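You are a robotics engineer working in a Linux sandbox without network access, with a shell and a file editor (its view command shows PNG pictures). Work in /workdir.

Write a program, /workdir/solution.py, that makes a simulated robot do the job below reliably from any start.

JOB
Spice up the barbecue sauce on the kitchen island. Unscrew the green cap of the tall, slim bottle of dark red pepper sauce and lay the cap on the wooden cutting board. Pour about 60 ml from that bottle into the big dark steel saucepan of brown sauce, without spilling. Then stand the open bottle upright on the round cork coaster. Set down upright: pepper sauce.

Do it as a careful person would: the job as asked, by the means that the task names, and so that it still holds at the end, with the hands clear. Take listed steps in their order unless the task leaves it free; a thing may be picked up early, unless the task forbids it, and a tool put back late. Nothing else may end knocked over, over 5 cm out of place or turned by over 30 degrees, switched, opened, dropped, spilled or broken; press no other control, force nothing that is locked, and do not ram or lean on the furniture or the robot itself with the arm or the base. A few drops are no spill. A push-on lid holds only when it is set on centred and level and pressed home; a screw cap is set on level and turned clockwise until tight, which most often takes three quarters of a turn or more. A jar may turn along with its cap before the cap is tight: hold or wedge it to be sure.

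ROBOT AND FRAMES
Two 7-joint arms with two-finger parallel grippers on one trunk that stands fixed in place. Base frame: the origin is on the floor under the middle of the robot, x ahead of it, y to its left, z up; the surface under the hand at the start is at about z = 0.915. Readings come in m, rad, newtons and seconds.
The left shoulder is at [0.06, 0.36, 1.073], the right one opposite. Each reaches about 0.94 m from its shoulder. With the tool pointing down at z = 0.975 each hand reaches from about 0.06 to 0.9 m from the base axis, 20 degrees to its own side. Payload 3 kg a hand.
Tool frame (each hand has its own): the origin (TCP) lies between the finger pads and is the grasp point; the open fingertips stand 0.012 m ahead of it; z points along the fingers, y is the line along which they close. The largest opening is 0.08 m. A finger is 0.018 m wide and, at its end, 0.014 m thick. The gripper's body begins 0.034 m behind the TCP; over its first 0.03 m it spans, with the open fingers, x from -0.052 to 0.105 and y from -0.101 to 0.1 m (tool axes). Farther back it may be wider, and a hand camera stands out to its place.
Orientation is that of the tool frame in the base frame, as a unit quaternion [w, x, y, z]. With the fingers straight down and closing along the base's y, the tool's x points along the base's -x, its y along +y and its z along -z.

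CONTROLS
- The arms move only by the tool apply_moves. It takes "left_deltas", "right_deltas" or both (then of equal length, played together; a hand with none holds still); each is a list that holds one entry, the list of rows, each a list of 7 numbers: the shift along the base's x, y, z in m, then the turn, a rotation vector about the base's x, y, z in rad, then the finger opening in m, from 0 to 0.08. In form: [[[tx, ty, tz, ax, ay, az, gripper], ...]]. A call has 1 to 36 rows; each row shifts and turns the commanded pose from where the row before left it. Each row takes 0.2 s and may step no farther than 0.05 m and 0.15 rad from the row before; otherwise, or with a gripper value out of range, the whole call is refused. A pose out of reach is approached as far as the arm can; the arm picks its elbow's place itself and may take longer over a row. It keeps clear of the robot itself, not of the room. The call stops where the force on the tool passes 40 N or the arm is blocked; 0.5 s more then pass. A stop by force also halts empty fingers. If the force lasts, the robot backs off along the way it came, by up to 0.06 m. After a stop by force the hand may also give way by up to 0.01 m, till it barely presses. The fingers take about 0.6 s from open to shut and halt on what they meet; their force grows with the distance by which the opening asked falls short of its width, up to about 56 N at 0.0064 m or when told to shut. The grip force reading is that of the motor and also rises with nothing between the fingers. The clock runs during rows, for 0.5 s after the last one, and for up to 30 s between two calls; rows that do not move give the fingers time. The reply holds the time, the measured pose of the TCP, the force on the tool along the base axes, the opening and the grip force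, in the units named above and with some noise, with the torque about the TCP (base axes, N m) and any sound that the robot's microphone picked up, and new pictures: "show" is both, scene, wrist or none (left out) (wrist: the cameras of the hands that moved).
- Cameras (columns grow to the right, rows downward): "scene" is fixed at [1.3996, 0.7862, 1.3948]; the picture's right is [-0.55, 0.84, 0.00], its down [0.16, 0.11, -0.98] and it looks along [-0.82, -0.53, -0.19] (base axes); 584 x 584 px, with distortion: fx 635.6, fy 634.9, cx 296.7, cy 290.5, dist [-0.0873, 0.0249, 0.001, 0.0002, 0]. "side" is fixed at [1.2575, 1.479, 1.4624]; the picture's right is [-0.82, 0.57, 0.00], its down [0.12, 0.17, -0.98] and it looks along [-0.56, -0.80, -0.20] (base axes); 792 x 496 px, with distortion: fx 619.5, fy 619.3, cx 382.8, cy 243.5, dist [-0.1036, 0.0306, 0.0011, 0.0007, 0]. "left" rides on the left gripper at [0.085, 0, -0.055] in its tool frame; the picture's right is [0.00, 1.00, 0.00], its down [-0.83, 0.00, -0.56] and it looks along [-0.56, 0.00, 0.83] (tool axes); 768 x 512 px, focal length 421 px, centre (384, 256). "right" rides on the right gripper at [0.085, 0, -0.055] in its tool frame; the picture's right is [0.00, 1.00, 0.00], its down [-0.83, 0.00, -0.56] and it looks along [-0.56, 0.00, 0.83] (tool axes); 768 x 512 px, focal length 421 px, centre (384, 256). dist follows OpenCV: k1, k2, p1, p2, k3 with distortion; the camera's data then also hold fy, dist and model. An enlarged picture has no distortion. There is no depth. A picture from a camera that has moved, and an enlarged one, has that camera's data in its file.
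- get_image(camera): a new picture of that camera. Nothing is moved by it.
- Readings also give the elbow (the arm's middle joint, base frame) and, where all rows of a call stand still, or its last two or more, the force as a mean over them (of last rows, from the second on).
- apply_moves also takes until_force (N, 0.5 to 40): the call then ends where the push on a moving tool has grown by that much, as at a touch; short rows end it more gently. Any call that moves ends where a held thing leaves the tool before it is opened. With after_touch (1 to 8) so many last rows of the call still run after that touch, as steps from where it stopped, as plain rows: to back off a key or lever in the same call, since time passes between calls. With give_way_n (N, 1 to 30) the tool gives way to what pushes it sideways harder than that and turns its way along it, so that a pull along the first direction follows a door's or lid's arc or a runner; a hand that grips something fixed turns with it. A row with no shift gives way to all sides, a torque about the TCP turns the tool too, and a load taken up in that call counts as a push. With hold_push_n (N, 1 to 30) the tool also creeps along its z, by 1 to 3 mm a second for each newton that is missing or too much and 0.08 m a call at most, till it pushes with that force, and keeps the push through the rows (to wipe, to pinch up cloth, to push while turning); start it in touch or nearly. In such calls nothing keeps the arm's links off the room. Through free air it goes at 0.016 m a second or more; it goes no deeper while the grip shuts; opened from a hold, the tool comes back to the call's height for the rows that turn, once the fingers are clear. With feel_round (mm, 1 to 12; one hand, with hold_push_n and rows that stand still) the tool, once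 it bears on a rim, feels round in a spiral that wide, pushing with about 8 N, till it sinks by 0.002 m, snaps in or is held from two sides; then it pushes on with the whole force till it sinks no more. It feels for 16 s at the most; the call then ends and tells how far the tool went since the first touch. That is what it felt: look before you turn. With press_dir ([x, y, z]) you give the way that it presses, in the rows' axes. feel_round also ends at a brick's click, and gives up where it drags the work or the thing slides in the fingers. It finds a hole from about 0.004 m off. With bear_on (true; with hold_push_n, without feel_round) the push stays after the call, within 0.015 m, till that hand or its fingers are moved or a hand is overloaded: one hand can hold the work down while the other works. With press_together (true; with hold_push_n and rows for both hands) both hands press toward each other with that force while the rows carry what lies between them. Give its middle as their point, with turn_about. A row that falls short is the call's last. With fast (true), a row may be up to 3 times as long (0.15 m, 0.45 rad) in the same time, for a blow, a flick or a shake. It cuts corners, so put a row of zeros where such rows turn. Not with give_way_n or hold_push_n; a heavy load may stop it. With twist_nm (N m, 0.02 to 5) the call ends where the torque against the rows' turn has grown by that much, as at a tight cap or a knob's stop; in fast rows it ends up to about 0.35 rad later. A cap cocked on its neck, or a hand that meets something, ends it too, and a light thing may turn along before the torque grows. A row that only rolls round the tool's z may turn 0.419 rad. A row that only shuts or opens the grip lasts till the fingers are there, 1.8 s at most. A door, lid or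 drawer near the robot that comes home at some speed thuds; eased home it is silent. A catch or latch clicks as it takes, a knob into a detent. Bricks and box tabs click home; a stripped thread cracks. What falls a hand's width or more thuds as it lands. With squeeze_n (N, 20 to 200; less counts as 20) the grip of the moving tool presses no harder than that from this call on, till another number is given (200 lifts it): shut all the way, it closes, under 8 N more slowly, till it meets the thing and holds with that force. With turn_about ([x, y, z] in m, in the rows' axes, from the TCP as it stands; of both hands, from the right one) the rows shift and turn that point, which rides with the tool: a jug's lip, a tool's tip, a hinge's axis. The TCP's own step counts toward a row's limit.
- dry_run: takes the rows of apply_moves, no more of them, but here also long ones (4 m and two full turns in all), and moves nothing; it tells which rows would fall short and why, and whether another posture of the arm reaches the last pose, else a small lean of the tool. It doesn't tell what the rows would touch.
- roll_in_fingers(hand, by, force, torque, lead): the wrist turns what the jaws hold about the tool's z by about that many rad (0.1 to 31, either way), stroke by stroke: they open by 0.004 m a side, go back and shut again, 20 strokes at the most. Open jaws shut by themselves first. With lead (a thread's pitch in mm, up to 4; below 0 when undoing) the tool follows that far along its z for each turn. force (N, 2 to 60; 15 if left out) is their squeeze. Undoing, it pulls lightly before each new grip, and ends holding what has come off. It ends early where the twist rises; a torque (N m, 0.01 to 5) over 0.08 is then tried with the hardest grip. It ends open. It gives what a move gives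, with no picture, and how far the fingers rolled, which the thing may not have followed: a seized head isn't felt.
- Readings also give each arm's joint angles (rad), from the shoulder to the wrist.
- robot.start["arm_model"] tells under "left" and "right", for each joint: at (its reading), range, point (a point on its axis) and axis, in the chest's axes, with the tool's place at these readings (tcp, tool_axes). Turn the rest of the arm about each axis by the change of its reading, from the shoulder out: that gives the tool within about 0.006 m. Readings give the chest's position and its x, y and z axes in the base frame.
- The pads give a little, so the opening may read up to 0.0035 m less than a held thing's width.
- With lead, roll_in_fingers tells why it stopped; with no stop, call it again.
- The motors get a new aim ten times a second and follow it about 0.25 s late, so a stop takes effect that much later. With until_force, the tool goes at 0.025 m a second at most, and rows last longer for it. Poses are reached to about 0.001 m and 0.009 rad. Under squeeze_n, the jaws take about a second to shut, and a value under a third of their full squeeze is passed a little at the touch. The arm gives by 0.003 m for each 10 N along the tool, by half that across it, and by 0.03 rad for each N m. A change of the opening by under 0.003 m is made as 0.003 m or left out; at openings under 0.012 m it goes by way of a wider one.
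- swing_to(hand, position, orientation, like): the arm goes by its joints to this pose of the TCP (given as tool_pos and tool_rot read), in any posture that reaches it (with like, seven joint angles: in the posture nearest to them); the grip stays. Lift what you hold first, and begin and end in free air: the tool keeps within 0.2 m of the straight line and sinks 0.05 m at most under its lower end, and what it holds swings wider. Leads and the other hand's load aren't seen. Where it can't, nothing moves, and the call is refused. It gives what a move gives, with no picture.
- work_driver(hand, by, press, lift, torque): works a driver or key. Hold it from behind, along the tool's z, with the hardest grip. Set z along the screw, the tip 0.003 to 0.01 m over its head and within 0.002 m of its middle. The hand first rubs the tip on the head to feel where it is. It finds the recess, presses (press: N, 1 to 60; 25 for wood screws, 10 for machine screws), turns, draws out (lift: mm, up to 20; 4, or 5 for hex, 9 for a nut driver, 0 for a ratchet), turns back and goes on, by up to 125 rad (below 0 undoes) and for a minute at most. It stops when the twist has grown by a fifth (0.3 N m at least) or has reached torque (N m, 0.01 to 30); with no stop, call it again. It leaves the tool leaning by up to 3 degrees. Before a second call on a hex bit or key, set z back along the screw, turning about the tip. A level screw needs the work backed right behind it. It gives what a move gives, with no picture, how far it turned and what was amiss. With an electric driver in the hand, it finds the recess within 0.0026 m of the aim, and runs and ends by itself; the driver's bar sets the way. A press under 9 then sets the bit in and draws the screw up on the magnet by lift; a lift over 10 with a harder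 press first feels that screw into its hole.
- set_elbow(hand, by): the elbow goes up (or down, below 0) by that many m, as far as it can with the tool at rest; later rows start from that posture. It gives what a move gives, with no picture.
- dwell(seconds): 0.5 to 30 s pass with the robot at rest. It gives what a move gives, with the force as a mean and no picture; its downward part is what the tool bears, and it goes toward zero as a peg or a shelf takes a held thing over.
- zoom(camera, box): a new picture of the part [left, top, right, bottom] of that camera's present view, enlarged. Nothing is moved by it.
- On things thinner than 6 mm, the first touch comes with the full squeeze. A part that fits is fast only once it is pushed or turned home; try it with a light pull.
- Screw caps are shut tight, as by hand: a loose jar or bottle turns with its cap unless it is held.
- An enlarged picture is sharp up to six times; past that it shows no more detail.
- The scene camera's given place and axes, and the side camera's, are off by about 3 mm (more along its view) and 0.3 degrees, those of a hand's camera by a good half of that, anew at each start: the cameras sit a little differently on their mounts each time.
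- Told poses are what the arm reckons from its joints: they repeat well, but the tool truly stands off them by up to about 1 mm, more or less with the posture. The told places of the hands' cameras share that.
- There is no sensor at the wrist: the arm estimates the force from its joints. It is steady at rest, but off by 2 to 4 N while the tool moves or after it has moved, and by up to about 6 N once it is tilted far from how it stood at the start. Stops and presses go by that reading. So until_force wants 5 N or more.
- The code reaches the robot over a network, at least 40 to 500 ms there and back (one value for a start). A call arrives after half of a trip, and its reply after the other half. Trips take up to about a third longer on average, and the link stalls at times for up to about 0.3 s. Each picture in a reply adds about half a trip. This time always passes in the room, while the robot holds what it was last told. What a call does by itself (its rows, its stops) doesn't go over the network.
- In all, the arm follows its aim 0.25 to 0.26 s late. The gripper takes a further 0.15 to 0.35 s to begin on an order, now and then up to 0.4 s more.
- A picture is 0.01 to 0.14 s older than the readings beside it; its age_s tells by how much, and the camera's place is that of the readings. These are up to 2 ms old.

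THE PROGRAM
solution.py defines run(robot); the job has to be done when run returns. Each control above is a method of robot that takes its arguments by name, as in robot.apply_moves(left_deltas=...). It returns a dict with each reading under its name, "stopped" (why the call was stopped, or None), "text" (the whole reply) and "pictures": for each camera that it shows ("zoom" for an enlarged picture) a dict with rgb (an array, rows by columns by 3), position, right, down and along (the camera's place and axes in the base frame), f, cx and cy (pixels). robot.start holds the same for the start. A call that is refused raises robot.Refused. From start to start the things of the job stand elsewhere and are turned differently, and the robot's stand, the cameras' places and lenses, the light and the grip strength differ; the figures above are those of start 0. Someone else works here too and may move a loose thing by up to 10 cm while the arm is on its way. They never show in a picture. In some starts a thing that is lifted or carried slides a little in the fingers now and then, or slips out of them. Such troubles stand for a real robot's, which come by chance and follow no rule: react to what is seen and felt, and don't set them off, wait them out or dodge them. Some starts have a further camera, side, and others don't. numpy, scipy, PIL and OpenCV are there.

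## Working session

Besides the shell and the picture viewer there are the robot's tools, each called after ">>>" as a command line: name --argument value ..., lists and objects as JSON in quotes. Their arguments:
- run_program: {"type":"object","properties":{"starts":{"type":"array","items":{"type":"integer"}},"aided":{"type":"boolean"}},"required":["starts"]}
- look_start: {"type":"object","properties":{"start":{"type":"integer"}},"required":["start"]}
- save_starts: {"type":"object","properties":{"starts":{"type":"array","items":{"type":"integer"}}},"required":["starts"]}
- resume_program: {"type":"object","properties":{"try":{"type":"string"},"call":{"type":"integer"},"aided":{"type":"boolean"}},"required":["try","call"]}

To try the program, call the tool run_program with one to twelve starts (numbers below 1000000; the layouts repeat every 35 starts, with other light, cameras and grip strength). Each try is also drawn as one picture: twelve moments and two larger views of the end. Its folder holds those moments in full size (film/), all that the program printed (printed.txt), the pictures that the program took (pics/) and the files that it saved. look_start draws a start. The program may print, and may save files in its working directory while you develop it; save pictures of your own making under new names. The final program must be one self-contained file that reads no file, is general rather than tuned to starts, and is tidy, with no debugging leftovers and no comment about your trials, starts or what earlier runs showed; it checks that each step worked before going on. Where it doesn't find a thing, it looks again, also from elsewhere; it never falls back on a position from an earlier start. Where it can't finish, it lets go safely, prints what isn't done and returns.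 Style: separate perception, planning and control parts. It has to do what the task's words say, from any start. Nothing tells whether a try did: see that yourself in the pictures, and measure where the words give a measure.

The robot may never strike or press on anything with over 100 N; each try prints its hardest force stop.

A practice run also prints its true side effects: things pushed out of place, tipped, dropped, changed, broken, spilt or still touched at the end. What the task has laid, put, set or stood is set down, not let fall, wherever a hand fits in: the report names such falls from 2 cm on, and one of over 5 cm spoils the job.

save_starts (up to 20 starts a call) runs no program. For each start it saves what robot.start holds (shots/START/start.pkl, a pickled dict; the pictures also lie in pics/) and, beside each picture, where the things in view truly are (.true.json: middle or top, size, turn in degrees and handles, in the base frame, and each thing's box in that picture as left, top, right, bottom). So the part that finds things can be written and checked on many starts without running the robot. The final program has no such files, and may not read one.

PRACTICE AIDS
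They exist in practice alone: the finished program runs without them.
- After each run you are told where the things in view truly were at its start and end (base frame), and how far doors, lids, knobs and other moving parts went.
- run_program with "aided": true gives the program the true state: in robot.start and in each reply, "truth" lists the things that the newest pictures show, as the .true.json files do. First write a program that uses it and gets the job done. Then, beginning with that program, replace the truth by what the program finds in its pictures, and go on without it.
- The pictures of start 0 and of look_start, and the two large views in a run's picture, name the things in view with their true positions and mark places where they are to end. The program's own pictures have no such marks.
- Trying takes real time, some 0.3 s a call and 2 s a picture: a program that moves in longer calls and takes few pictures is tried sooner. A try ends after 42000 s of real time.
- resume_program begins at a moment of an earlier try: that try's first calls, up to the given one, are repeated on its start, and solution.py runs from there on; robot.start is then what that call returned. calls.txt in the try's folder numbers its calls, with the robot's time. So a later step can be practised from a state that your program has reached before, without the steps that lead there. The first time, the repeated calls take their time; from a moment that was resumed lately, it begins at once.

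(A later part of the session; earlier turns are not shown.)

>>> run_program --starts '[32,33,34,1036,2071,3108,4144,5180,6217,7250]' --aided true

```text
start 32: the program ran to its end; ended at 215 s after 99 calls; force stops 0; side effects: none; picture: runs/014_start32/film.png
truly, at the start (base frame, m): pepper sauce bottle middle [0.454, 0.021, 1.041], turned 98.0 degrees; wooden cutting board middle [0.638, 0.399, 0.926], turned 90.0 degrees; steel saucepan middle [0.553, 0.433, 1.011], turned -169.0 degrees; cork coaster middle [0.527, -0.257, 0.919], turned 109.0 degrees; lid middle [0.454, 0.021, 1.156], turned 98.0 degrees; lid middle [0.563, 0.063, 1.127], turned 94.0 degrees; cookbook middle [0.688, -0.263, 1.052], turned 93.0 degrees; banded bunch of collard greens middle [0.613, -0.439, 1.115], turned 90.0 degrees; first chapters of the cookbook middle [0.696, -0.262, 1.046], turned to 0.0 degrees (shut 0.0, open 165.0); cookbook cover middle [0.701, -0.26, 1.047], turned to 0.0 degrees (shut 0.0, open 175.0); glass measuring jug middle [0.611, -0.06, 0.978], turned 95.0 degrees; whiskey bottle middle [0.563, 0.063, 1.025], turned 94.0 degrees
truly, at the end (base frame, m): pepper sauce bottle middle [0.528, -0.253, 1.049], turned -6.0 degrees; wooden cutting board middle [0.638, 0.399, 0.926], turned 90.0 degrees; steel saucepan middle [0.553, 0.433, 1.011], turned -169.0 degrees; cork coaster middle [0.527, -0.257, 0.919], turned 109.0 degrees; banded bunch of collard greens middle [0.613, -0.439, 1.115], turned 90.0 degrees; cookbook middle [0.688, -0.263, 1.052], turned 93.0 degrees; first chapters of the cookbook middle [0.696, -0.262, 1.046], turned to 0.0 degrees (shut 0.0, open 165.0); cookbook cover middle [0.701, -0.26, 1.047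], turned to 0.0 degrees (shut 0.0, open 175.0); pig-shaped vase middle [0.587, -0.46, 1.03], turned 128.0 degrees; lid middle [0.563, 0.063, 1.127], turned 94.0 degrees; lid middle [0.52, 0.266, 0.952], turned -22.0 degrees; glass measuring jug middle [0.611, -0.06, 0.978], turned 95.0 degrees; red spatula middle [0.678, 0.59, 0.944], turned 180.0 degrees; wooden spoon middle [0.626, 0.243, 0.944], turned -157.0 degrees; spice tin lid middle [0.475, -0.45, 0.921], turned 90.0 degrees; tomato middle [0.741, 0.221, 0.97]
truly, parts that move: first chapters of the cookbook turns from 0 (shut) to 165 (open) degrees: 0 at the start, 0 to 0 on the way, 0 at the end; cookbook cover turns from 0 (shut) to 175 (open) degrees: 0 at the start, 0 to 0 on the way, 0 at the end
Poured 58 ml.

start 33: the program ran to its end; ended at 200 s after 91 calls; force stops 0; side effects: none; picture: runs/014_start33/film.png
truly, at the start (base frame, m): pepper sauce bottle middle [0.246, -0.089, 1.041], turned 37.0 degrees; wooden cutting board middle [0.438, 0.299, 0.926], turned 90.0 degrees; steel saucepan middle [0.353, 0.333, 1.011], turned -169.0 degrees; cork coaster middle [0.382, -0.344, 0.919], turned 102.0 degrees; lid middle [0.363, -0.037, 1.127], turned 94.0 degrees; cookbook cover middle [0.501, -0.36, 1.047], turned to 0.0 degrees (shut 0.0, open 175.0); first chapters of the cookbook middle [0.496, -0.362, 1.046], turned to 0.0 degrees (shut 0.0, open 165.0); cookbook middle [0.488, -0.363, 1.052], turned 93.0 degrees; banded bunch of collard greens middle [0.413, -0.539, 1.115], turned 90.0 degrees; lid middle [0.246, -0.089, 1.156], turned 37.0 degrees; glass measuring jug middle [0.411, -0.16, 0.978], turned 95.0 degrees; honey dipper middle [0.578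, -0.239, 0.962], turned 88.0 degrees; tomato middle [0.541, 0.121, 0.97]; honey ramekin middle [0.609, -0.244, 0.941], turned 90.0 degrees; whiskey bottle middle [0.363, -0.037, 1.025], turned 94.0 degrees; salt ramekin middle [0.552, -0.132, 0.941], turned 90.0 degrees
truly, at the end (base frame, m): pepper sauce bottle middle [0.383, -0.346, 1.049], turned -63.0 degrees; wooden cutting board middle [0.438, 0.299, 0.926], turned 90.0 degrees; steel saucepan middle [0.353, 0.333, 1.011], turned -169.0 degrees; cork coaster middle [0.382, -0.344, 0.919], turned 102.0 degrees; banded bunch of collard greens middle [0.413, -0.539, 1.115], turned 90.0 degrees; cookbook middle [0.488, -0.363, 1.052], turned 93.0 degrees; first chapters of the cookbook middle [0.496, -0.362, 1.046], turned to 0.0 degrees (shut 0.0, open 165.0); cookbook cover middle [0.501, -0.36, 1.047], turned to 0.0 degrees (shut 0.0, open 175.0); pig-shaped vase middle [0.387, -0.56, 1.03], turned 128.0 degrees; red spatula middle [0.478, 0.49, 0.944], turned 180.0 degrees; lid middle [0.363, -0.037, 1.127], turned 94.0 degrees; glass measuring jug middle [0.411, -0.16, 0.978], turned 95.0 degrees; teaspoon middle [0.641, 0.307, 0.955], turned -124.0 degrees; mustard ramekin middle [0.655, 0.327, 0.941], turned 90.0 degrees; honey dipper middle [0.578, -0.239, 0.962], turned 88.0 degrees; whiskey bottle middle [0.363, -0.037, 1.025], turned 94.0 degrees
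truly, parts that move: cookbook cover turns from 0 (shut) to 175 (open) degrees: 0 at the start, 0 to 0 on the way, 0 at the end; first chapters of the cookbook turns from 0 (shut) to 165 (open) degrees: 0 at the start, 0 to 0 on the way, 0 at the end
Poured 56 ml.

start 34: the program ran to its end; ended at 185 s after 91 calls; force stops 0; side effects: none; picture: runs/014_start34/film.png
truly, at the start (base frame, m): pepper sauce bottle middle [0.389, -0.019, 1.041], turned -6.0 degrees; wooden cutting board middle [0.588, 0.349, 0.926], turned 90.0 degrees; steel saucepan middle [0.503, 0.383, 1.011], turned -169.0 degrees; cork coaster middle [0.445, -0.297, 0.919], turned -141.0 degrees; lid middle [0.513, 0.013, 1.127], turned 94.0 degrees; lid middle [0.389, -0.019, 1.156], turned -6.0 degrees; cookbook middle [0.638, -0.313, 1.052], turned 93.0 degrees; first chapters of the cookbook middle [0.646, -0.312, 1.046], turned to 0.0 degrees (shut 0.0, open 165.0); cookbook cover middle [0.651, -0.31, 1.047], turned to 0.0 degrees (shut 0.0, open 175.0); banded bunch of collard greens middle [0.563, -0.489, 1.115], turned 90.0 degrees; whiskey bottle middle [0.513, 0.013, 1.025], turned 94.0 degrees; glass measuring jug middle [0.561, -0.11, 0.978], turned 95.0 degrees; wooden spoon middle [0.576, 0.193, 0.944], turned -157.0 degrees; tomato middle [0.691, 0.171, 0.97]; honey dipper middle [0.728, -0.189, 0.962], turned 88.0 degrees; empty ramekin middle [0.682, 0.046, 0.941], turned 90.0 degrees
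truly, at the end (base frame, m): pepper sauce bottle middle [0.446, -0.297, 1.049], turned -105.0 degrees; wooden cutting board middle [0.588, 0.349, 0.926], turned 90.0 degrees; steel saucepan middle [0.503, 0.383, 1.011], turned -169.0 degrees; cork coaster middle [0.445, -0.297, 0.919], turned -141.0 degrees; banded bunch of collard greens middle [0.563, -0.489, 1.115], turned 90.0 degrees; cookbook middle [0.638, -0.313, 1.052], turned 93.0 degrees; first chapters of the cookbook middle [0.646, -0.312, 1.046], turned to 0.0 degrees (shut 0.0, open 165.0); cookbook cover middle [0.651, -0.31, 1.047], turned to 0.0 degrees (shut 0.0, open 175.0); red spatula middle [0.628, 0.54, 0.944], turned 180.0 degrees; lid middle [0.513, 0.013, 1.127], turned 94.0 degrees; pig-shaped vase middle [0.537, -0.51, 1.03], turned 128.0 degrees; glass measuring jug middle [0.561, -0.11, 0.978], turned 95.0 degrees; lid middle [0.476, 0.215, 0.952], turned -124.0 degrees; teaspoon middle [0.791, 0.357, 0.955], turned -124.0 degrees; spice tin lid middle [0.425, -0.5, 0.921], turned 90.0 degrees; wooden spoon middle [0.576, 0.193, 0.944], turned -157.0 degrees
truly, parts that move: first chapters of the cookbook turns from 0 (shut) to 165 (open) degrees: 0 at the start, 0 to 0 on the way, 0 at the end; cookbook cover turns from 0 (shut) to 175 (open) degrees: 0 at the start, 0 to 0 on the way, 0 at the end
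Poured 60 ml.

start 1036: the program ran to its end; ended at 182 s after 91 calls; force stops 0; side effects: none; picture: runs/014_start1036/film.png
truly, at the start (base frame, m): pepper sauce bottle middle [0.253, 0.056, 1.041], turned 168.0 degrees; wooden cutting board middle [0.438, 0.349, 0.926], turned 90.0 degrees; steel saucepan middle [0.353, 0.383, 1.011], turned -169.0 degrees; cork coaster middle [0.331, -0.296, 0.919], turned -133.0 degrees; lid middle [0.363, 0.013, 1.127], turned 94.0 degrees; lid middle [0.253, 0.056, 1.156], turned 168.0 degrees; whiskey bottle middle [0.363, 0.013, 1.025], turned 94.0 degrees; teaspoon middle [0.641, 0.357, 0.955], turned -124.0 degrees; glass measuring jug middle [0.411, -0.11, 0.978], turned 95.0 degrees; cookbook middle [0.488, -0.313, 1.052], turned 93.0 degrees; cookbook cover middle [0.501, -0.311, 1.047], turned to 0.0 degrees (shut 0.0, open 175.0); mustard ramekin middle [0.656, 0.377, 0.941], turned 90.0 degrees; first chapters of the cookbook middle [0.496, -0.312, 1.046], turned to 0.0 degrees (shut 0.0, open 165.0); red spatula middle [0.478, 0.54, 0.944], turned 180.0 degrees; tomato middle [0.541, 0.171, 0.97]
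truly, at the end (base frame, m): pepper sauce bottle middle [0.329, -0.298, 1.049], turned 69.0 degrees; wooden cutting board middle [0.438, 0.349, 0.926], turned 90.0 degrees; steel saucepan middle [0.353, 0.383, 1.011], turned -169.0 degrees; cork coaster middle [0.331, -0.296, 0.919], turned -134.0 degrees; banded bunch of collard greens middle [0.413, -0.489, 1.115], turned 90.0 degrees; cookbook middle [0.488, -0.313, 1.052], turned 93.0 degrees; first chapters of the cookbook middle [0.496, -0.312, 1.046], turned to 0.0 degrees (shut 0.0, open 165.0); cookbook cover middle [0.501, -0.311, 1.047], turned to 0.0 degrees (shut 0.0, open 175.0); teaspoon middle [0.641, 0.357, 0.955], turned -124.0 degrees; pig-shaped vase middle [0.387, -0.51, 1.03], turned 128.0 degrees; red spatula middle [0.478, 0.54, 0.944], turned 180.0 degrees; lid middle [0.363, 0.013, 1.127], turned 94.0 degrees; mustard ramekin middle [0.656, 0.377, 0.941], turned 90.0 degrees; glass measuring jug middle [0.411, -0.11, 0.978], turned 95.0 degrees; tomato middle [0.541, 0.171, 0.97]; spice tin lid middle [0.275, -0.5, 0.921], turned 90.0 degrees
truly, parts that move: cookbook cover turns from 0 (shut) to 175 (open) degrees: 0 at the start, 0 to 0 on the way, 0 at the end; first chapters of the cookbook turns from 0 (shut) to 165 (open) degrees: 0 at the start, 0 to 0 on the way, 0 at the end
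Poured 64 ml.

start 2071: the program ran to its end; ended at 201 s after 91 calls; force stops 0; side effects: none; picture: runs/014_start2071/film.png
truly, at the start (base frame, m): pepper sauce bottle middle [0.275, -0.149, 1.041], turned 56.0 degrees; wooden cutting board middle [0.438, 0.349, 0.926], turned 90.0 degrees; steel saucepan middle [0.353, 0.383, 1.011], turned -169.0 degrees; cork coaster middle [0.347, -0.282, 0.919], turned -111.0 degrees; banded bunch of collard greens middle [0.413, -0.489, 1.115], turned 90.0 degrees; lid middle [0.363, 0.013, 1.127], turned 94.0 degrees; cookbook cover middle [0.501, -0.311, 1.047], turned to 0.0 degrees (shut 0.0, open 175.0); first chapters of the cookbook middle [0.496, -0.312, 1.046], turned to 0.0 degrees (shut 0.0, open 165.0); cookbook middle [0.488, -0.313, 1.052], turned 93.0 degrees; tomato middle [0.541, 0.171, 0.97]; lid middle [0.275, -0.149, 1.156], turned 56.0 degrees; wooden spoon middle [0.426, 0.193, 0.944], turned -157.0 degrees; whiskey bottle middle [0.363, 0.013, 1.025], turned 94.0 degrees; empty ramekin middle [0.532, 0.046, 0.941], turned 90.0 degrees; pig-shaped vase middle [0.387, -0.51, 1.03], turned 128.0 degrees; empty ramekin middle [0.676, 0.115, 0.941], turned 90.0 degrees
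truly, at the end (base frame, m): pepper sauce bottle middle [0.349, -0.285, 1.049], turned -46.0 degrees; wooden cutting board middle [0.438, 0.349, 0.926], turned 90.0 degrees; steel saucepan middle [0.353, 0.383, 1.011], turned -169.0 degrees; cork coaster middle [0.347, -0.282, 0.919], turned -111.0 degrees; banded bunch of collard greens middle [0.413, -0.489, 1.115], turned 90.0 degrees; cookbook middle [0.488, -0.313, 1.052], turned 93.0 degrees; first chapters of the cookbook middle [0.496, -0.312, 1.046], turned to 0.0 degrees (shut 0.0, open 165.0); cookbook cover middle [0.501, -0.311, 1.047], turned to 0.0 degrees (shut 0.0, open 175.0); lid middle [0.363, 0.013, 1.127], turned 94.0 degrees; teaspoon middle [0.641, 0.357, 0.955], turned -124.0 degrees; pig-shaped vase middle [0.387, -0.51, 1.03], turned 128.0 degrees; red spatula middle [0.478, 0.54, 0.944], turned 180.0 degrees; mustard ramekin middle [0.656, 0.377, 0.941], turned 90.0 degrees; glass measuring jug middle [0.411, -0.11, 0.978], turned 95.0 degrees; tomato middle [0.541, 0.171, 0.97]; whiskey bottle middle [0.363, 0.013, 1.025], turned 94.0 degrees
truly, parts that move: cookbook cover turns from 0 (shut) to 175 (open) degrees: 0 at the start, 0 to 0 on the way, 0 at the end; first chapters of the cookbook turns from 0 (shut) to 165 (open) degrees: 0 at the start, 0 to 0 on the way, 0 at the end
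Poured 58 ml.

start 3108: the program ran to its end; ended at 197 s after 91 calls; force stops 0; side effects: none; picture: runs/014_start3108/film.png
truly, at the start (base frame, m): pepper sauce bottle middle [0.311, -0.129, 1.041], turned 28.0 degrees; wooden cutting board middle [0.488, 0.349, 0.926], turned 90.0 degrees; steel saucepan middle [0.403, 0.383, 1.011], turned -169.0 degrees; cork coaster middle [0.434, -0.309, 0.919], turned -104.0 degrees; banded bunch of collard greens middle [0.463, -0.489, 1.115], turned 90.0 degrees; cookbook cover middle [0.551, -0.311, 1.047], turned to 0.0 degrees (shut 0.0, open 175.0); first chapters of the cookbook middle [0.546, -0.312, 1.046], turned to 0.0 degrees (shut 0.0, open 165.0); cookbook middle [0.538, -0.313, 1.052], turned 93.0 degrees; lid middle [0.413, 0.013, 1.127], turned 94.0 degrees; pig-shaped vase middle [0.437, -0.51, 1.03], turned 128.0 degrees; lid middle [0.311, -0.129, 1.156], turned 28.0 degrees; cornbread middle [0.713, -0.392, 0.941]; honey dipper middle [0.628, -0.19, 0.962], turned 88.0 degrees; cast-iron skillet middle [0.723, -0.477, 0.944], turned -83.0 degrees; whiskey bottle middle [0.413, 0.013, 1.025], turned 94.0 degrees; honey ramekin middle [0.658, -0.195, 0.941], turned 90.0 degrees
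truly, at the end (base frame, m): pepper sauce bottle middle [0.432, -0.308, 1.049], turned -75.0 degrees; wooden cutting board middle [0.488, 0.349, 0.926], turned 90.0 degrees; steel saucepan middle [0.403, 0.383, 1.011], turned -169.0 degrees; cork coaster middle [0.434, -0.309, 0.919], turned -104.0 degrees; banded bunch of collard greens middle [0.463, -0.489, 1.115], turned 90.0 degrees; cookbook middle [0.538, -0.313, 1.052], turned 93.0 degrees; first chapters of the cookbook middle [0.546, -0.312, 1.046], turned to 0.0 degrees (shut 0.0, open 165.0); cookbook cover middle [0.551, -0.311, 1.047], turned to 0.0 degrees (shut 0.0, open 175.0); pig-shaped vase middle [0.437, -0.51, 1.03], turned 128.0 degrees; red spatula middle [0.528, 0.54, 0.944], turned 180.0 degrees; lid middle [0.413, 0.013, 1.127], turned 94.0 degrees; teaspoon middle [0.691, 0.357, 0.955], turned -124.0 degrees; glass measuring jug middle [0.461, -0.11, 0.978], turned 95.0 degrees; mustard ramekin middle [0.706, 0.377, 0.941], turned 90.0 degrees; honey dipper middle [0.628, -0.19, 0.962], turned 88.0 degrees; tomato middle [0.591, 0.171, 0.97]
truly, parts that move: cookbook cover turns from 0 (shut) to 175 (open) degrees: 0 at the start, 0 to 0 on the way, 0 at the end; first chapters of the cookbook turns from 0 (shut) to 165 (open) degrees: 0 at the start, 0 to 0 on the way, 0 at the end
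Poured 57 ml.

start 4144: the program ran to its end; ended at 167 s after 82 calls; force stops 1, the hardest at 47 N; side effects: pepper sauce tipped; spilled 153 ml or g; salt ramekin was pushed out of place; pepper sauce was dropped, not set down; something was spilt; picture: runs/014_start4144/film.png
truly, at the start (base frame, m): pepper sauce bottle middle [0.264, -0.182, 1.041], turned 104.0 degrees; wooden cutting board middle [0.438, 0.299, 0.926], turned 90.0 degrees; steel saucepan middle [0.353, 0.333, 1.011], turned -169.0 degrees; cork coaster middle [0.339, -0.333, 0.919], turned -16.0 degrees; lid middle [0.363, -0.037, 1.127], turned 94.0 degrees; banded bunch of collard greens middle [0.413, -0.539, 1.115], turned 90.0 degrees; lid middle [0.264, -0.182, 1.156], turned 104.0 degrees; whiskey bottle middle [0.363, -0.037, 1.025], turned 94.0 degrees; cookbook middle [0.488, -0.363, 1.052], turned 93.0 degrees; first chapters of the cookbook middle [0.496, -0.362, 1.046], turned to 0.0 degrees (shut 0.0, open 165.0); cookbook cover middle [0.501, -0.361, 1.047], turned to 0.0 degrees (shut 0.0, open 175.0); glass measuring jug middle [0.411, -0.16, 0.978], turned 95.0 degrees; tomato middle [0.541, 0.121, 0.97]; empty ramekin middle [0.532, -0.004, 0.941], turned 90.0 degrees; wooden spoon middle [0.426, 0.143, 0.944], turned -157.0 degrees; pig-shaped vase middle [0.387, -0.56, 1.03], turned 128.0 degrees
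truly, at the end (base frame, m): pepper sauce bottle middle [0.495, -0.087, 0.944], turned 10.0 degrees; wooden cutting board middle [0.438, 0.299, 0.926], turned 90.0 degrees; steel saucepan middle [0.353, 0.333, 1.011], turned -169.0 degrees; cork coaster middle [0.339, -0.333, 0.919], turned -16.0 degrees; lid middle [0.337, -0.056, 1.127], turned 90.0 degrees; whiskey bottle middle [0.337, -0.056, 1.025], turned 90.0 degrees; glass measuring jug middle [0.41, -0.165, 0.978], turned 100.0 degrees; wooden spoon middle [0.426, 0.143, 0.944], turned -157.0 degrees; tomato middle [0.541, 0.121, 0.97]; lid middle [0.325, 0.164, 0.952], turned -19.0 degrees; empty ramekin middle [0.58, -0.017, 0.941], turned 116.0 degrees; salt ramekin middle [0.591, -0.167, 0.941], turned 96.0 degrees; cookbook middle [0.488, -0.363, 1.052], turned 93.0 degrees; cookbook cover middle [0.501, -0.361, 1.047], turned to 0.0 degrees (shut 0.0, open 175.0); first chapters of the cookbook middle [0.496, -0.362, 1.046], turned to 0.0 degrees (shut 0.0, open 165.0); spice tin middle [0.668, -0.027, 0.938], turned 97.0 degrees
truly, parts that move: first chapters of the cookbook turns from 0 (shut) to 165 (open) degrees: 0 at the start, 0 to 0 on the way, 0 at the end; cookbook cover turns from 0 (shut) to 175 (open) degrees: 0 at the start, 0 to 0 on the way, 0 at the end
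Poured 61 ml.
Stopped: the left arm didn't get where it was sent (stopped in row 4 (left hand): the force on the tool passed its limit at 47 N (the readings are from after the stop); the commanded pose is now the measured one). Not done: stand the bottle on the coaster.

start 5180: the program ran to its end; ended at 202 s after 91 calls; force stops 0; side effects: none; picture: runs/014_start5180/film.png
truly, at the start (base frame, m): pepper sauce bottle middle [0.255, -0.039, 1.041], turned 90.0 degrees; wooden cutting board middle [0.438, 0.299, 0.926], turned 90.0 degrees; steel saucepan middle [0.353, 0.333, 1.011], turned -169.0 degrees; cork coaster middle [0.375, -0.33, 0.919], turned 53.0 degrees; lid middle [0.363, -0.037, 1.127], turned 94.0 degrees; lid middle [0.255, -0.039, 1.156], turned 90.0 degrees; cookbook cover middle [0.501, -0.361, 1.047], turned to 0.0 degrees (shut 0.0, open 175.0); first chapters of the cookbook middle [0.496, -0.362, 1.046], turned to 0.0 degrees (shut 0.0, open 165.0); cookbook middle [0.488, -0.363, 1.052], turned 93.0 degrees; glass measuring jug middle [0.411, -0.16, 0.978], turned 95.0 degrees; whiskey bottle middle [0.363, -0.037, 1.025], turned 94.0 degrees; honey dipper middle [0.578, -0.24, 0.962], turned 88.0 degrees; salt ramekin middle [0.552, -0.133, 0.941], turned 90.0 degrees; banded bunch of collard greens middle [0.413, -0.539, 1.115], turned 90.0 degrees; tomato middle [0.541, 0.121, 0.97]; honey ramekin middle [0.608, -0.245, 0.941], turned 90.0 degrees
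truly, at the end (base frame, m): pepper sauce bottle middle [0.373, -0.331, 1.049], turned -11.0 degrees; wooden cutting board middle [0.438, 0.299, 0.926], turned 90.0 degrees; steel saucepan middle [0.353, 0.333, 1.011], turned -169.0 degrees; cork coaster middle [0.375, -0.33, 0.919], turned 53.0 degrees; banded bunch of collard greens middle [0.413, -0.539, 1.115], turned 90.0 degrees; cookbook middle [0.488, -0.363, 1.052], turned 93.0 degrees; first chapters of the cookbook middle [0.496, -0.362, 1.046], turned to 0.0 degrees (shut 0.0, open 165.0); cookbook cover middle [0.501, -0.361, 1.047], turned to 0.0 degrees (shut 0.0, open 175.0); lid middle [0.363, -0.037, 1.127], turned 94.0 degrees; red spatula middle [0.478, 0.49, 0.944], turned 180.0 degrees; pig-shaped vase middle [0.387, -0.56, 1.03], turned 128.0 degrees; glass measuring jug middle [0.411, -0.16, 0.978], turned 95.0 degrees; teaspoon middle [0.641, 0.307, 0.955], turned -124.0 degrees; mustard ramekin middle [0.656, 0.327, 0.941], turned 90.0 degrees; honey dipper middle [0.578, -0.24, 0.962], turned 88.0 degrees; whiskey bottle middle [0.363, -0.037, 1.025], turned 94.0 degrees
truly, parts that move: cookbook cover turns from 0 (shut) to 175 (open) degrees: 0 at the start, 0 to 0 on the way, 0 at the end; first chapters of the cookbook turns from 0 (shut) to 165 (open) degrees: 0 at the start, 0 to 0 on the way, 0 at the end
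Poured 57 ml.

start 6217: the program ran to its end; ended at 250 s after 101 calls; force stops 0; side effects: none; picture: runs/014_start6217/film.png
truly, at the start (base frame, m): pepper sauce bottle middle [0.241, -0.035, 1.041], turned 165.0 degrees; wooden cutting board middle [0.438, 0.249, 0.926], turned 90.0 degrees; steel saucepan middle [0.353, 0.283, 1.011], turned -169.0 degrees; cork coaster middle [0.258, -0.242, 0.919], turned 98.0 degrees; lid middle [0.363, -0.087, 1.127], turned 94.0 degrees; cookbook cover middle [0.501, -0.411, 1.047], turned to 0.0 degrees (shut 0.0, open 175.0); first chapters of the cookbook middle [0.496, -0.412, 1.046], turned to 0.0 degrees (shut 0.0, open 165.0); cookbook middle [0.488, -0.413, 1.052], turned 93.0 degrees; lid middle [0.241, -0.035, 1.156], turned 165.0 degrees; glass measuring jug middle [0.411, -0.21, 0.978], turned 95.0 degrees; honey dipper middle [0.578, -0.29, 0.962], turned 88.0 degrees; salt ramekin middle [0.552, -0.183, 0.941], turned 90.0 degrees; whiskey bottle middle [0.363, -0.087, 1.025], turned 94.0 degrees; tomato middle [0.541, 0.071, 0.97]; honey ramekin middle [0.608, -0.295, 0.941], turned 90.0 degrees; banded bunch of collard greens middle [0.413, -0.589, 1.115], turned 90.0 degrees
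truly, at the end (base frame, m): pepper sauce bottle middle [0.257, -0.243, 1.049], turned 42.0 degrees; wooden cutting board middle [0.438, 0.249, 0.926], turned 90.0 degrees; steel saucepan middle [0.353, 0.283, 1.011], turned -169.0 degrees; cork coaster middle [0.258, -0.242, 0.919], turned 98.0 degrees; lid middle [0.363, -0.087, 1.127], turned 94.0 degrees; red spatula middle [0.478, 0.44, 0.944], turned 180.0 degrees; whiskey bottle middle [0.363, -0.087, 1.025], turned 94.0 degrees; glass measuring jug middle [0.411, -0.21, 0.978], turned 95.0 degrees; cookbook middle [0.488, -0.413, 1.052], turned 93.0 degrees; first chapters of the cookbook middle [0.496, -0.412, 1.046], turned to 0.0 degrees (shut 0.0, open 165.0); cookbook cover middle [0.501, -0.411, 1.047], turned to 0.0 degrees (shut 0.0, open 175.0); teaspoon middle [0.641, 0.257, 0.955], turned -124.0 degrees; mustard ramekin middle [0.656, 0.277, 0.941], turned 90.0 degrees; banded bunch of collard greens middle [0.413, -0.589, 1.115], turned 90.0 degrees; paper towel roll middle [0.51, 0.556, 0.855], turned 90.0 degrees
truly, parts that move: cookbook cover turns from 0 (shut) to 175 (open) degrees: 0 at the start, 0 to 0 on the way, 0 at the end; first chapters of the cookbook turns from 0 (shut) to 165 (open) degrees: 0 at the start, 0 to 0 on the way, 0 at the end
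Poured 63 ml.

start 7250: the program ran to its end; ended at 208 s after 91 calls; force stops 0; side effects: none; picture: runs/014_start7250/film.png
truly, at the start (base frame, m): pepper sauce bottle middle [0.256, 0.044, 1.041], turned 85.0 degrees; wooden cutting board middle [0.438, 0.349, 0.926], turned 90.0 degrees; steel saucepan middle [0.353, 0.383, 1.011], turned -169.0 degrees; cork coaster middle [0.363, -0.309, 0.919], turned -161.0 degrees; lid middle [0.363, 0.013, 1.127], turned 94.0 degrees; tomato middle [0.541, 0.171, 0.97]; lid middle [0.256, 0.044, 1.156], turned 85.0 degrees; cookbook cover middle [0.501, -0.311, 1.047], turned to 0.0 degrees (shut 0.0, open 175.0); first chapters of the cookbook middle [0.496, -0.312, 1.046], turned to 0.0 degrees (shut 0.0, open 165.0); cookbook middle [0.488, -0.313, 1.052], turned 93.0 degrees; banded bunch of collard greens middle [0.413, -0.489, 1.115], turned 90.0 degrees; wooden spoon middle [0.426, 0.193, 0.944], turned -157.0 degrees; teaspoon middle [0.641, 0.357, 0.955], turned -124.0 degrees; glass measuring jug middle [0.411, -0.11, 0.978], turned 95.0 degrees; mustard ramekin middle [0.656, 0.377, 0.941], turned 90.0 degrees; empty ramekin middle [0.676, 0.115, 0.941], turned 90.0 degrees
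truly, at the end (base frame, m): pepper sauce bottle middle [0.365, -0.307, 1.049], turned -15.0 degrees; wooden cutting board middle [0.438, 0.349, 0.926], turned 90.0 degrees; steel saucepan middle [0.353, 0.383, 1.011], turned -169.0 degrees; cork coaster middle [0.363, -0.309, 0.919], turned -161.0 degrees; banded bunch of collard greens middle [0.413, -0.489, 1.115], turned 90.0 degrees; cookbook middle [0.488, -0.313, 1.052], turned 93.0 degrees; first chapters of the cookbook middle [0.496, -0.312, 1.046], turned to 0.0 degrees (shut 0.0, open 165.0); cookbook cover middle [0.501, -0.311, 1.047], turned to 0.0 degrees (shut 0.0, open 175.0); pig-shaped vase middle [0.387, -0.51, 1.03], turned 128.0 degrees; teaspoon middle [0.641, 0.357, 0.955], turned -124.0 degrees; red spatula middle [0.478, 0.54, 0.944], turned 180.0 degrees; lid middle [0.363, 0.013, 1.127], turned 94.0 degrees; mustard ramekin middle [0.656, 0.377, 0.941], turned 90.0 degrees; glass measuring jug middle [0.411, -0.11, 0.978], turned 95.0 degrees; tomato middle [0.541, 0.171, 0.97]; spice tin lid middle [0.275, -0.5, 0.921], turned 90.0 degrees
truly, parts that move: cookbook cover turns from 0 (shut) to 175 (open) degrees: 0 at the start, 0 to 0 on the way, 0 at the end; first chapters of the cookbook turns from 0 (shut) to 165 (open) degrees: 0 at the start, 0 to 0 on the way, 0 at the end
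Poured 59 ml.
```

```bash
cd /workdir && python my/rep.py 'runs/014*'
```

```text
014_start32 V0 261 ['36/36', '14/24', '8/10'] None [] maxtilt 1.0 ['END bottle-coaster [  1.   4. 130.] tilt 0 cap-board [-118. -133.   26.] tilt 0']    Poured 58 ml.
014_start33 V0 281 ['32/36', '25/28'] None [] maxtilt 0.0 ['END bottle-coaster [  1.  -2. 130.] tilt 0 cap-board [-109. -136.   26.] tilt 0']    Poured 56 ml.
014_start34 V0 300 ['40/36', '19/20'] None ['8:green'] maxtilt 1.0 ['END bottle-coaster [  1.   0. 130.] tilt 0 cap-board [-112. -134.   26.] tilt 0']    Poured 60 ml.
014_start1036 V0 358 ['38/36', '25/22'] None ['8:green'] maxtilt 1.0 ['END bottle-coaster [ -2.  -2. 130.] tilt 0 cap-board [-108. -131.   26.] tilt 0']    Poured 64 ml.
014_start2071 V0 350 ['40/36', '18/20'] None [] maxtilt 1.0 ['END bottle-coaster [  2.  -3. 130.] tilt 0 cap-board [-108. -132.   26.] tilt 0']    Poured 58 ml.
014_start3108 V0 289 ['35/36', '22/25'] None [] maxtilt 1.0 ['END bottle-coaster [ -2.   1. 130.] tilt 0 cap-board [-109. -132.   26.] tilt 0']    Poured 57 ml.
014_start4144 V0 355 ['37/36', '24/23'] None [] maxtilt 0.0 ['END bottle-coaster [156. 246.  25.] tilt 90 cap-board [-113. -135.   26.] tilt 0'] 
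    ['#77 pass_to_right:topped in row 4 (left hand): the force on the tool passed its lim'] ['!!! MOVED whiskey bottle [0.363, -0.037, 1.025] [0.337, -0.056, 1.025]', '!!! MOVED glass measuring jug [0.411, -0.16, 0.978] [0.41, -0.164, 0.978]'] Poured 61 ml.
Stopped: the left arm didn't get where it was sent (stopped in row 4 (left hand): the force on the tool passed its limit at 47 N (the readings are from after the stop); the commanded pose is now the measured one). Not done: stand the bottle on the coaster.
014_start5180 V0 316 ['43/36', '14/17'] None ['8:green'] maxtilt 1.0 ['END bottle-coaster [ -2.  -1. 130.] tilt 0 cap-board [-110. -134.   26.] tilt 0']    Poured 57 ml.
014_start6217 V0 290 ['38/36', '25/22'] None ['12:green'] maxtilt 0.0 ['END bottle-coaster [ -1.  -1. 130.] tilt 0 cap-board [-111. -130.   26.] tilt 0']    Poured 63 ml.
014_start7250 V0 304 ['35/36', '24/25'] None [] maxtilt 0.0 ['END bottle-coaster [  2.   2. 130.] tilt 0 cap-board [-116. -131.   26.] tilt 0']    Poured 59 ml.
```

```bash
cd /workdir && grep -E "^#|pic" runs/014_start4144/log.txt | sed -n '48,90p' | cut -c1-260; echo; grep -E "pass_to_right apply|pour.pour_portion apply" runs/013_start2[345]/log.txt | cut -c1-190 | awk 'NR%9==6||NR%9==7||NR%9==8'; ls runs/014_start4144/film
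```

```text
#48  110.5 pour.gauge dwell l p[0.596, 0.3885, 1.2402] q[0.13, -0.01, -0.6, 2.07, 1.47, 1.74, 1.08] F[-2.6, -2.0, -2.6] w0.0571 g42.7 
   #49 pic15 left pour.gauge.sight_held_bottle.sight_bottle bottle [0.596, 0.389, 1.259] tilt 0 inhand [19. -0. -0.] cap [-288.  321.  145.] t0
#50  111.6 pour.pour_portion.look_for_pan apply r p[0.2954, 0.0806, 1.33] q[0.48, -0.48, 0.45, 1.97, 0.28, 1.17, -0.2] F[-0.3, -0.4, 1.3] w0.0797 g0.1 
   #51 pic16 right pour.pour_portion.look_for_pan bottle [0.596, 0.389, 1.259] tilt 0 inhand [-345. -116.  241.] cap [ 81.  16. 379.] t0
#52  115.4 pour.pour_portion apply l p[0.5951, 0.3882, 1.1535] q[0.09, 0.11, -0.58, 2.14, 1.49, 1.79, -0.31] F[-2.2, -1.2, -1.3] w0.0564 g39.9 
   #53 pic17 right pour.pour_portion bottle [0.579, 0.383, 1.16] tilt 69 inhand [-291. -104.  324.] cap [ 81.  16. 379.] t0
#54  122.3 pour.pour_portion apply l p[0.5953, 0.388, 1.1513] q[0.09, 0.12, -0.57, 2.14, 1.49, 1.79, -0.33] F[-2.3, -1.3, -2.1] w0.0564 g39.9 
#55  125.7 pour.pour_portion apply l p[0.5956, 0.3877, 1.2409] q[0.08, -0.02, -0.55, 2.07, 1.46, 1.74, 1.08] F[-2.6, -1.4, -2.1] w0.0564 g39.9 
#56  128.3 pour.gauge dwell l p[0.5955, 0.3877, 1.2407] q[0.08, -0.02, -0.55, 2.07, 1.46, 1.74, 1.08] F[-2.5, -1.3, -2.1] w0.0564 g39.5 
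   #57 pic18 left pour.gauge.sight_held_bottle.sight_bottle bottle [0.596, 0.387, 1.259] tilt 0 inhand [18. -0.  1.] cap [-288.  320.  146.] t0
#58  129.4 pour.pour_portion.look_for_pan apply r p[0.2954, 0.0806, 1.3299] q[0.48, -0.48, 0.45, 1.97, 0.28, 1.17, -0.2] F[-0.3, -1.2, 0.6] w0.0797 g0.1 
   #59 pic19 right pour.pour_portion.look_for_pan bottle [0.596, 0.387, 1.259] tilt 0 inhand [-343. -118.  240.] cap [ 81.  15. 379.] t0
#60  133.3 pour.pour_portion apply l p[0.5948, 0.3878, 1.1485] q[0.05, 0.12, -0.54, 2.14, 1.48, 1.78, -0.36] F[-2.4, -1.0, -0.8] w0.0564 g39.3 
   #61 pic20 right pour.pour_portion bottle [0.578, 0.383, 1.154] tilt 71 inhand [-288. -103.  330.] cap [ 81.  16. 379.] t0
#62  140.1 pour.pour_portion apply l p[0.5943, 0.3881, 1.1459] q[0.04, 0.12, -0.53, 2.15, 1.48, 1.78, -0.39] F[-2.0, -0.3, -3.1] w0.0564 g40.0 
#63  143.5 pour.pour_portion apply l p[0.5954, 0.388, 1.2409] q[0.04, -0.01, -0.51, 2.07, 1.47, 1.75, 1.08] F[-2.6, 0.4, -3.3] w0.0564 g40.3 
#64  146.1 pour.gauge dwell l p[0.5954, 0.388, 1.2408] q[0.04, -0.01, -0.51, 2.07, 1.47, 1.75, 1.08] F[-2.5, 0.5, -3.2] w0.0564 g39.9 
   #65 pic21 left pour.gauge.sight_held_bottle.sight_bottle bottle [0.596, 0.387, 1.259] tilt 0 inhand [18. -0.  1.] cap [-289.  319.  146.] t0
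#66  148.4 pass_to_right apply r p[0.3793, -0.05, 1.4563] q[0.41, -0.03, 0.34, 1.05, 0.01, 2.12, -0.46] F[-1.1, -0.6, 0.2] w0.0797 g0.0 
#67  155.0 pass_to_right apply l p[0.3808, -0.0496, 1.2795] q[0.55, -0.31, -0.01, 2.3, 1.64, 1.4, 1.14] F[-1.7, 1.5, -7.8] w0.0564 g39.6 
   #68 pic22 left pass_to_right.sight_held_bottle.sight_bottle bottle [0.381, -0.05, 1.298] tilt 0 inhand [19. -0.  0.] cap [-328.  125. -182.] t0
#69  156.1 pass_to_right apply r p[0.3804, -0.05, 1.4558] q[0.42, -0.03, 0.34, 1.04, 0.0, 2.12, -0.46] F[-0.4, -1.0, -0.2] w0.0797 g0.1 
   #70 pic23 right pass_to_right bottle [0.381, -0.05, 1.298] tilt 0 inhand [ -1.   0. 158.] cap [-184.  128.  503.] t0
#71  157.1 pass_to_right.grip_from_above apply r p[0.3804, -0.0551, 1.449] q[0.4, -0.07, 0.33, 1.11, 0.02, 2.09, -0.48] F[0.6, 0.2, 0.3] w0.0797 g0.1 
   #72 pic24 right pass_to_right.grip_from_above bottle [0.381, -0.05, 1.298] tilt 0 inhand [ -6.   2. 151.] cap [-189.  129.  496.] t0
#73  159.8 pass_to_right.grip_from_above apply r p[0.3802, -0.055, 1.401] q[0.39, -0.2, 0.3, 1.41, 0.06, 1.92, -0.51] F[-0.3, -0.8, -0.6] w0.0797 g0.2 
   #74 pic25 right pass_to_right.grip_from_above bottle [0.381, -0.05, 1.298] tilt 0 inhand [ -5.   1. 103.] cap [-189.  129.  448.] t0
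#75  161.4 pass_to_right.grip_from_above apply r p[0.3802, -0.055, 1.4012] q[0.39, -0.2, 0.3, 1.41, 0.06, 1.92, -0.51] F[-1.2, -0.4, -0.5] w0.0282 g43.7 
#76  162.6 pass_to_right.release_left apply l p[0.3773, -0.0496, 1.2796] q[0.55, -0.31, -0.0, 2.31, 1.65, 1.4, 1.12] F[-9.1, 5.3, -8.0] w0.0789 g0.0 
#77  163.9 pass_to_right.release_left apply l p[0.3829, -0.0204, 1.279] q[0.51, -0.34, -0.03, 2.29, 1.5, 1.43, 1.18] F[-3.1, 1.0, -2.9] w0.0801 g0.1 stopped in row 4 (left hand): the force on the tool passed its limit at 47 N (the readings are from after the s
#78  164.7 let_go apply l p[0.3828, -0.0213, 1.2785] q[0.51, -0.34, -0.03, 2.3, 1.52, 1.44, 1.18] F[-2.3, 0.7, -1.1] w0.0801 g0.1 
#79  166.1 let_go apply r p[0.3846, -0.0458, 1.3992] q[0.4, -0.19, 0.31, 1.41, 0.05, 1.89, -0.5] F[-0.3, 0.4, -1.0] w0.0799 g0.0 

runs/013_start23/log.txt:#63  145.0 pour.pour_portion apply l p[0.6001, 0.3974, 1.2402] q[0.08, 0.02, -0.57, 2.04, 1.48, 1.78, 1.08] F[-1.9, 3.5, 0.7] w0.057 g52.4 
runs/013_start23/log.txt:#66  150.1 pass_to_right apply r p[0.3808, -0.0504, 1.4547] q[0.41, -0.03, 0.34, 1.05, 0.01, 2.12, -0.46] F[-0.3, -1.3, -0.2] w0.0794 g0.0 
runs/013_start23/log.txt:#67  156.7 pass_to_right apply l p[0.3819, -0.0486, 1.2762] q[0.55, -0.3, -0.01, 2.31, 1.65, 1.4, 1.14] F[-2.0, 2.2, 0.7] w0.057 g52.0 
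runs/013_start24/log.txt:#63  151.1 pour.pour_portion apply l p[0.5933, 0.3948, 1.2394] q[-0.14, -0.01, -0.34, 2.06, 1.45, 1.76, 1.08] F[1.8, 2.2, -0.4] w0.0559 g44.4 
runs/013_start24/log.txt:#66  156.3 pass_to_right apply r p[0.3795, -0.0496, 1.456] q[0.43, -0.03, 0.32, 1.05, 0.01, 2.12, -0.47] F[-0.4, 2.4, -2.1] w0.0796 g0.1 
runs/013_start24/log.txt:#67  162.9 pass_to_right apply l p[0.3825, -0.0491, 1.2849] q[0.3, -0.32, 0.2, 2.29, 1.68, 1.46, 1.16] F[0.3, 0.9, -6.0] w0.0559 g44.7 
runs/013_start25/log.txt:#64  166.4 pour.pour_portion apply l p[0.5908, 0.395, 1.2382] q[0.24, -0.01, -0.73, 2.08, 1.46, 1.77, 1.07] F[3.5, 1.4, -0.2] w0.0557 g49.1 
runs/013_start25/log.txt:#67  172.2 pass_to_right apply r p[0.379, -0.0498, 1.4562] q[0.38, -0.04, 0.38, 1.06, 0.01, 2.11, -0.46] F[-0.5, -0.5, 0.3] w0.08 g0.1 
runs/013_start25/log.txt:#68  179.0 pass_to_right apply l p[0.3815, -0.0488, 1.2831] q[0.68, -0.31, -0.13, 2.29, 1.62, 1.37, 1.14] F[3.1, -0.1, -5.0] w0.0557 g48.9 
00_0s.png
01_16s.png
02_29s.png
03_43s.png
04_81s.png
05_94s.png
06_99s.png
07_110s.png
08_129s.png
09_148s.png
10_166s.png
11_167s.png
```

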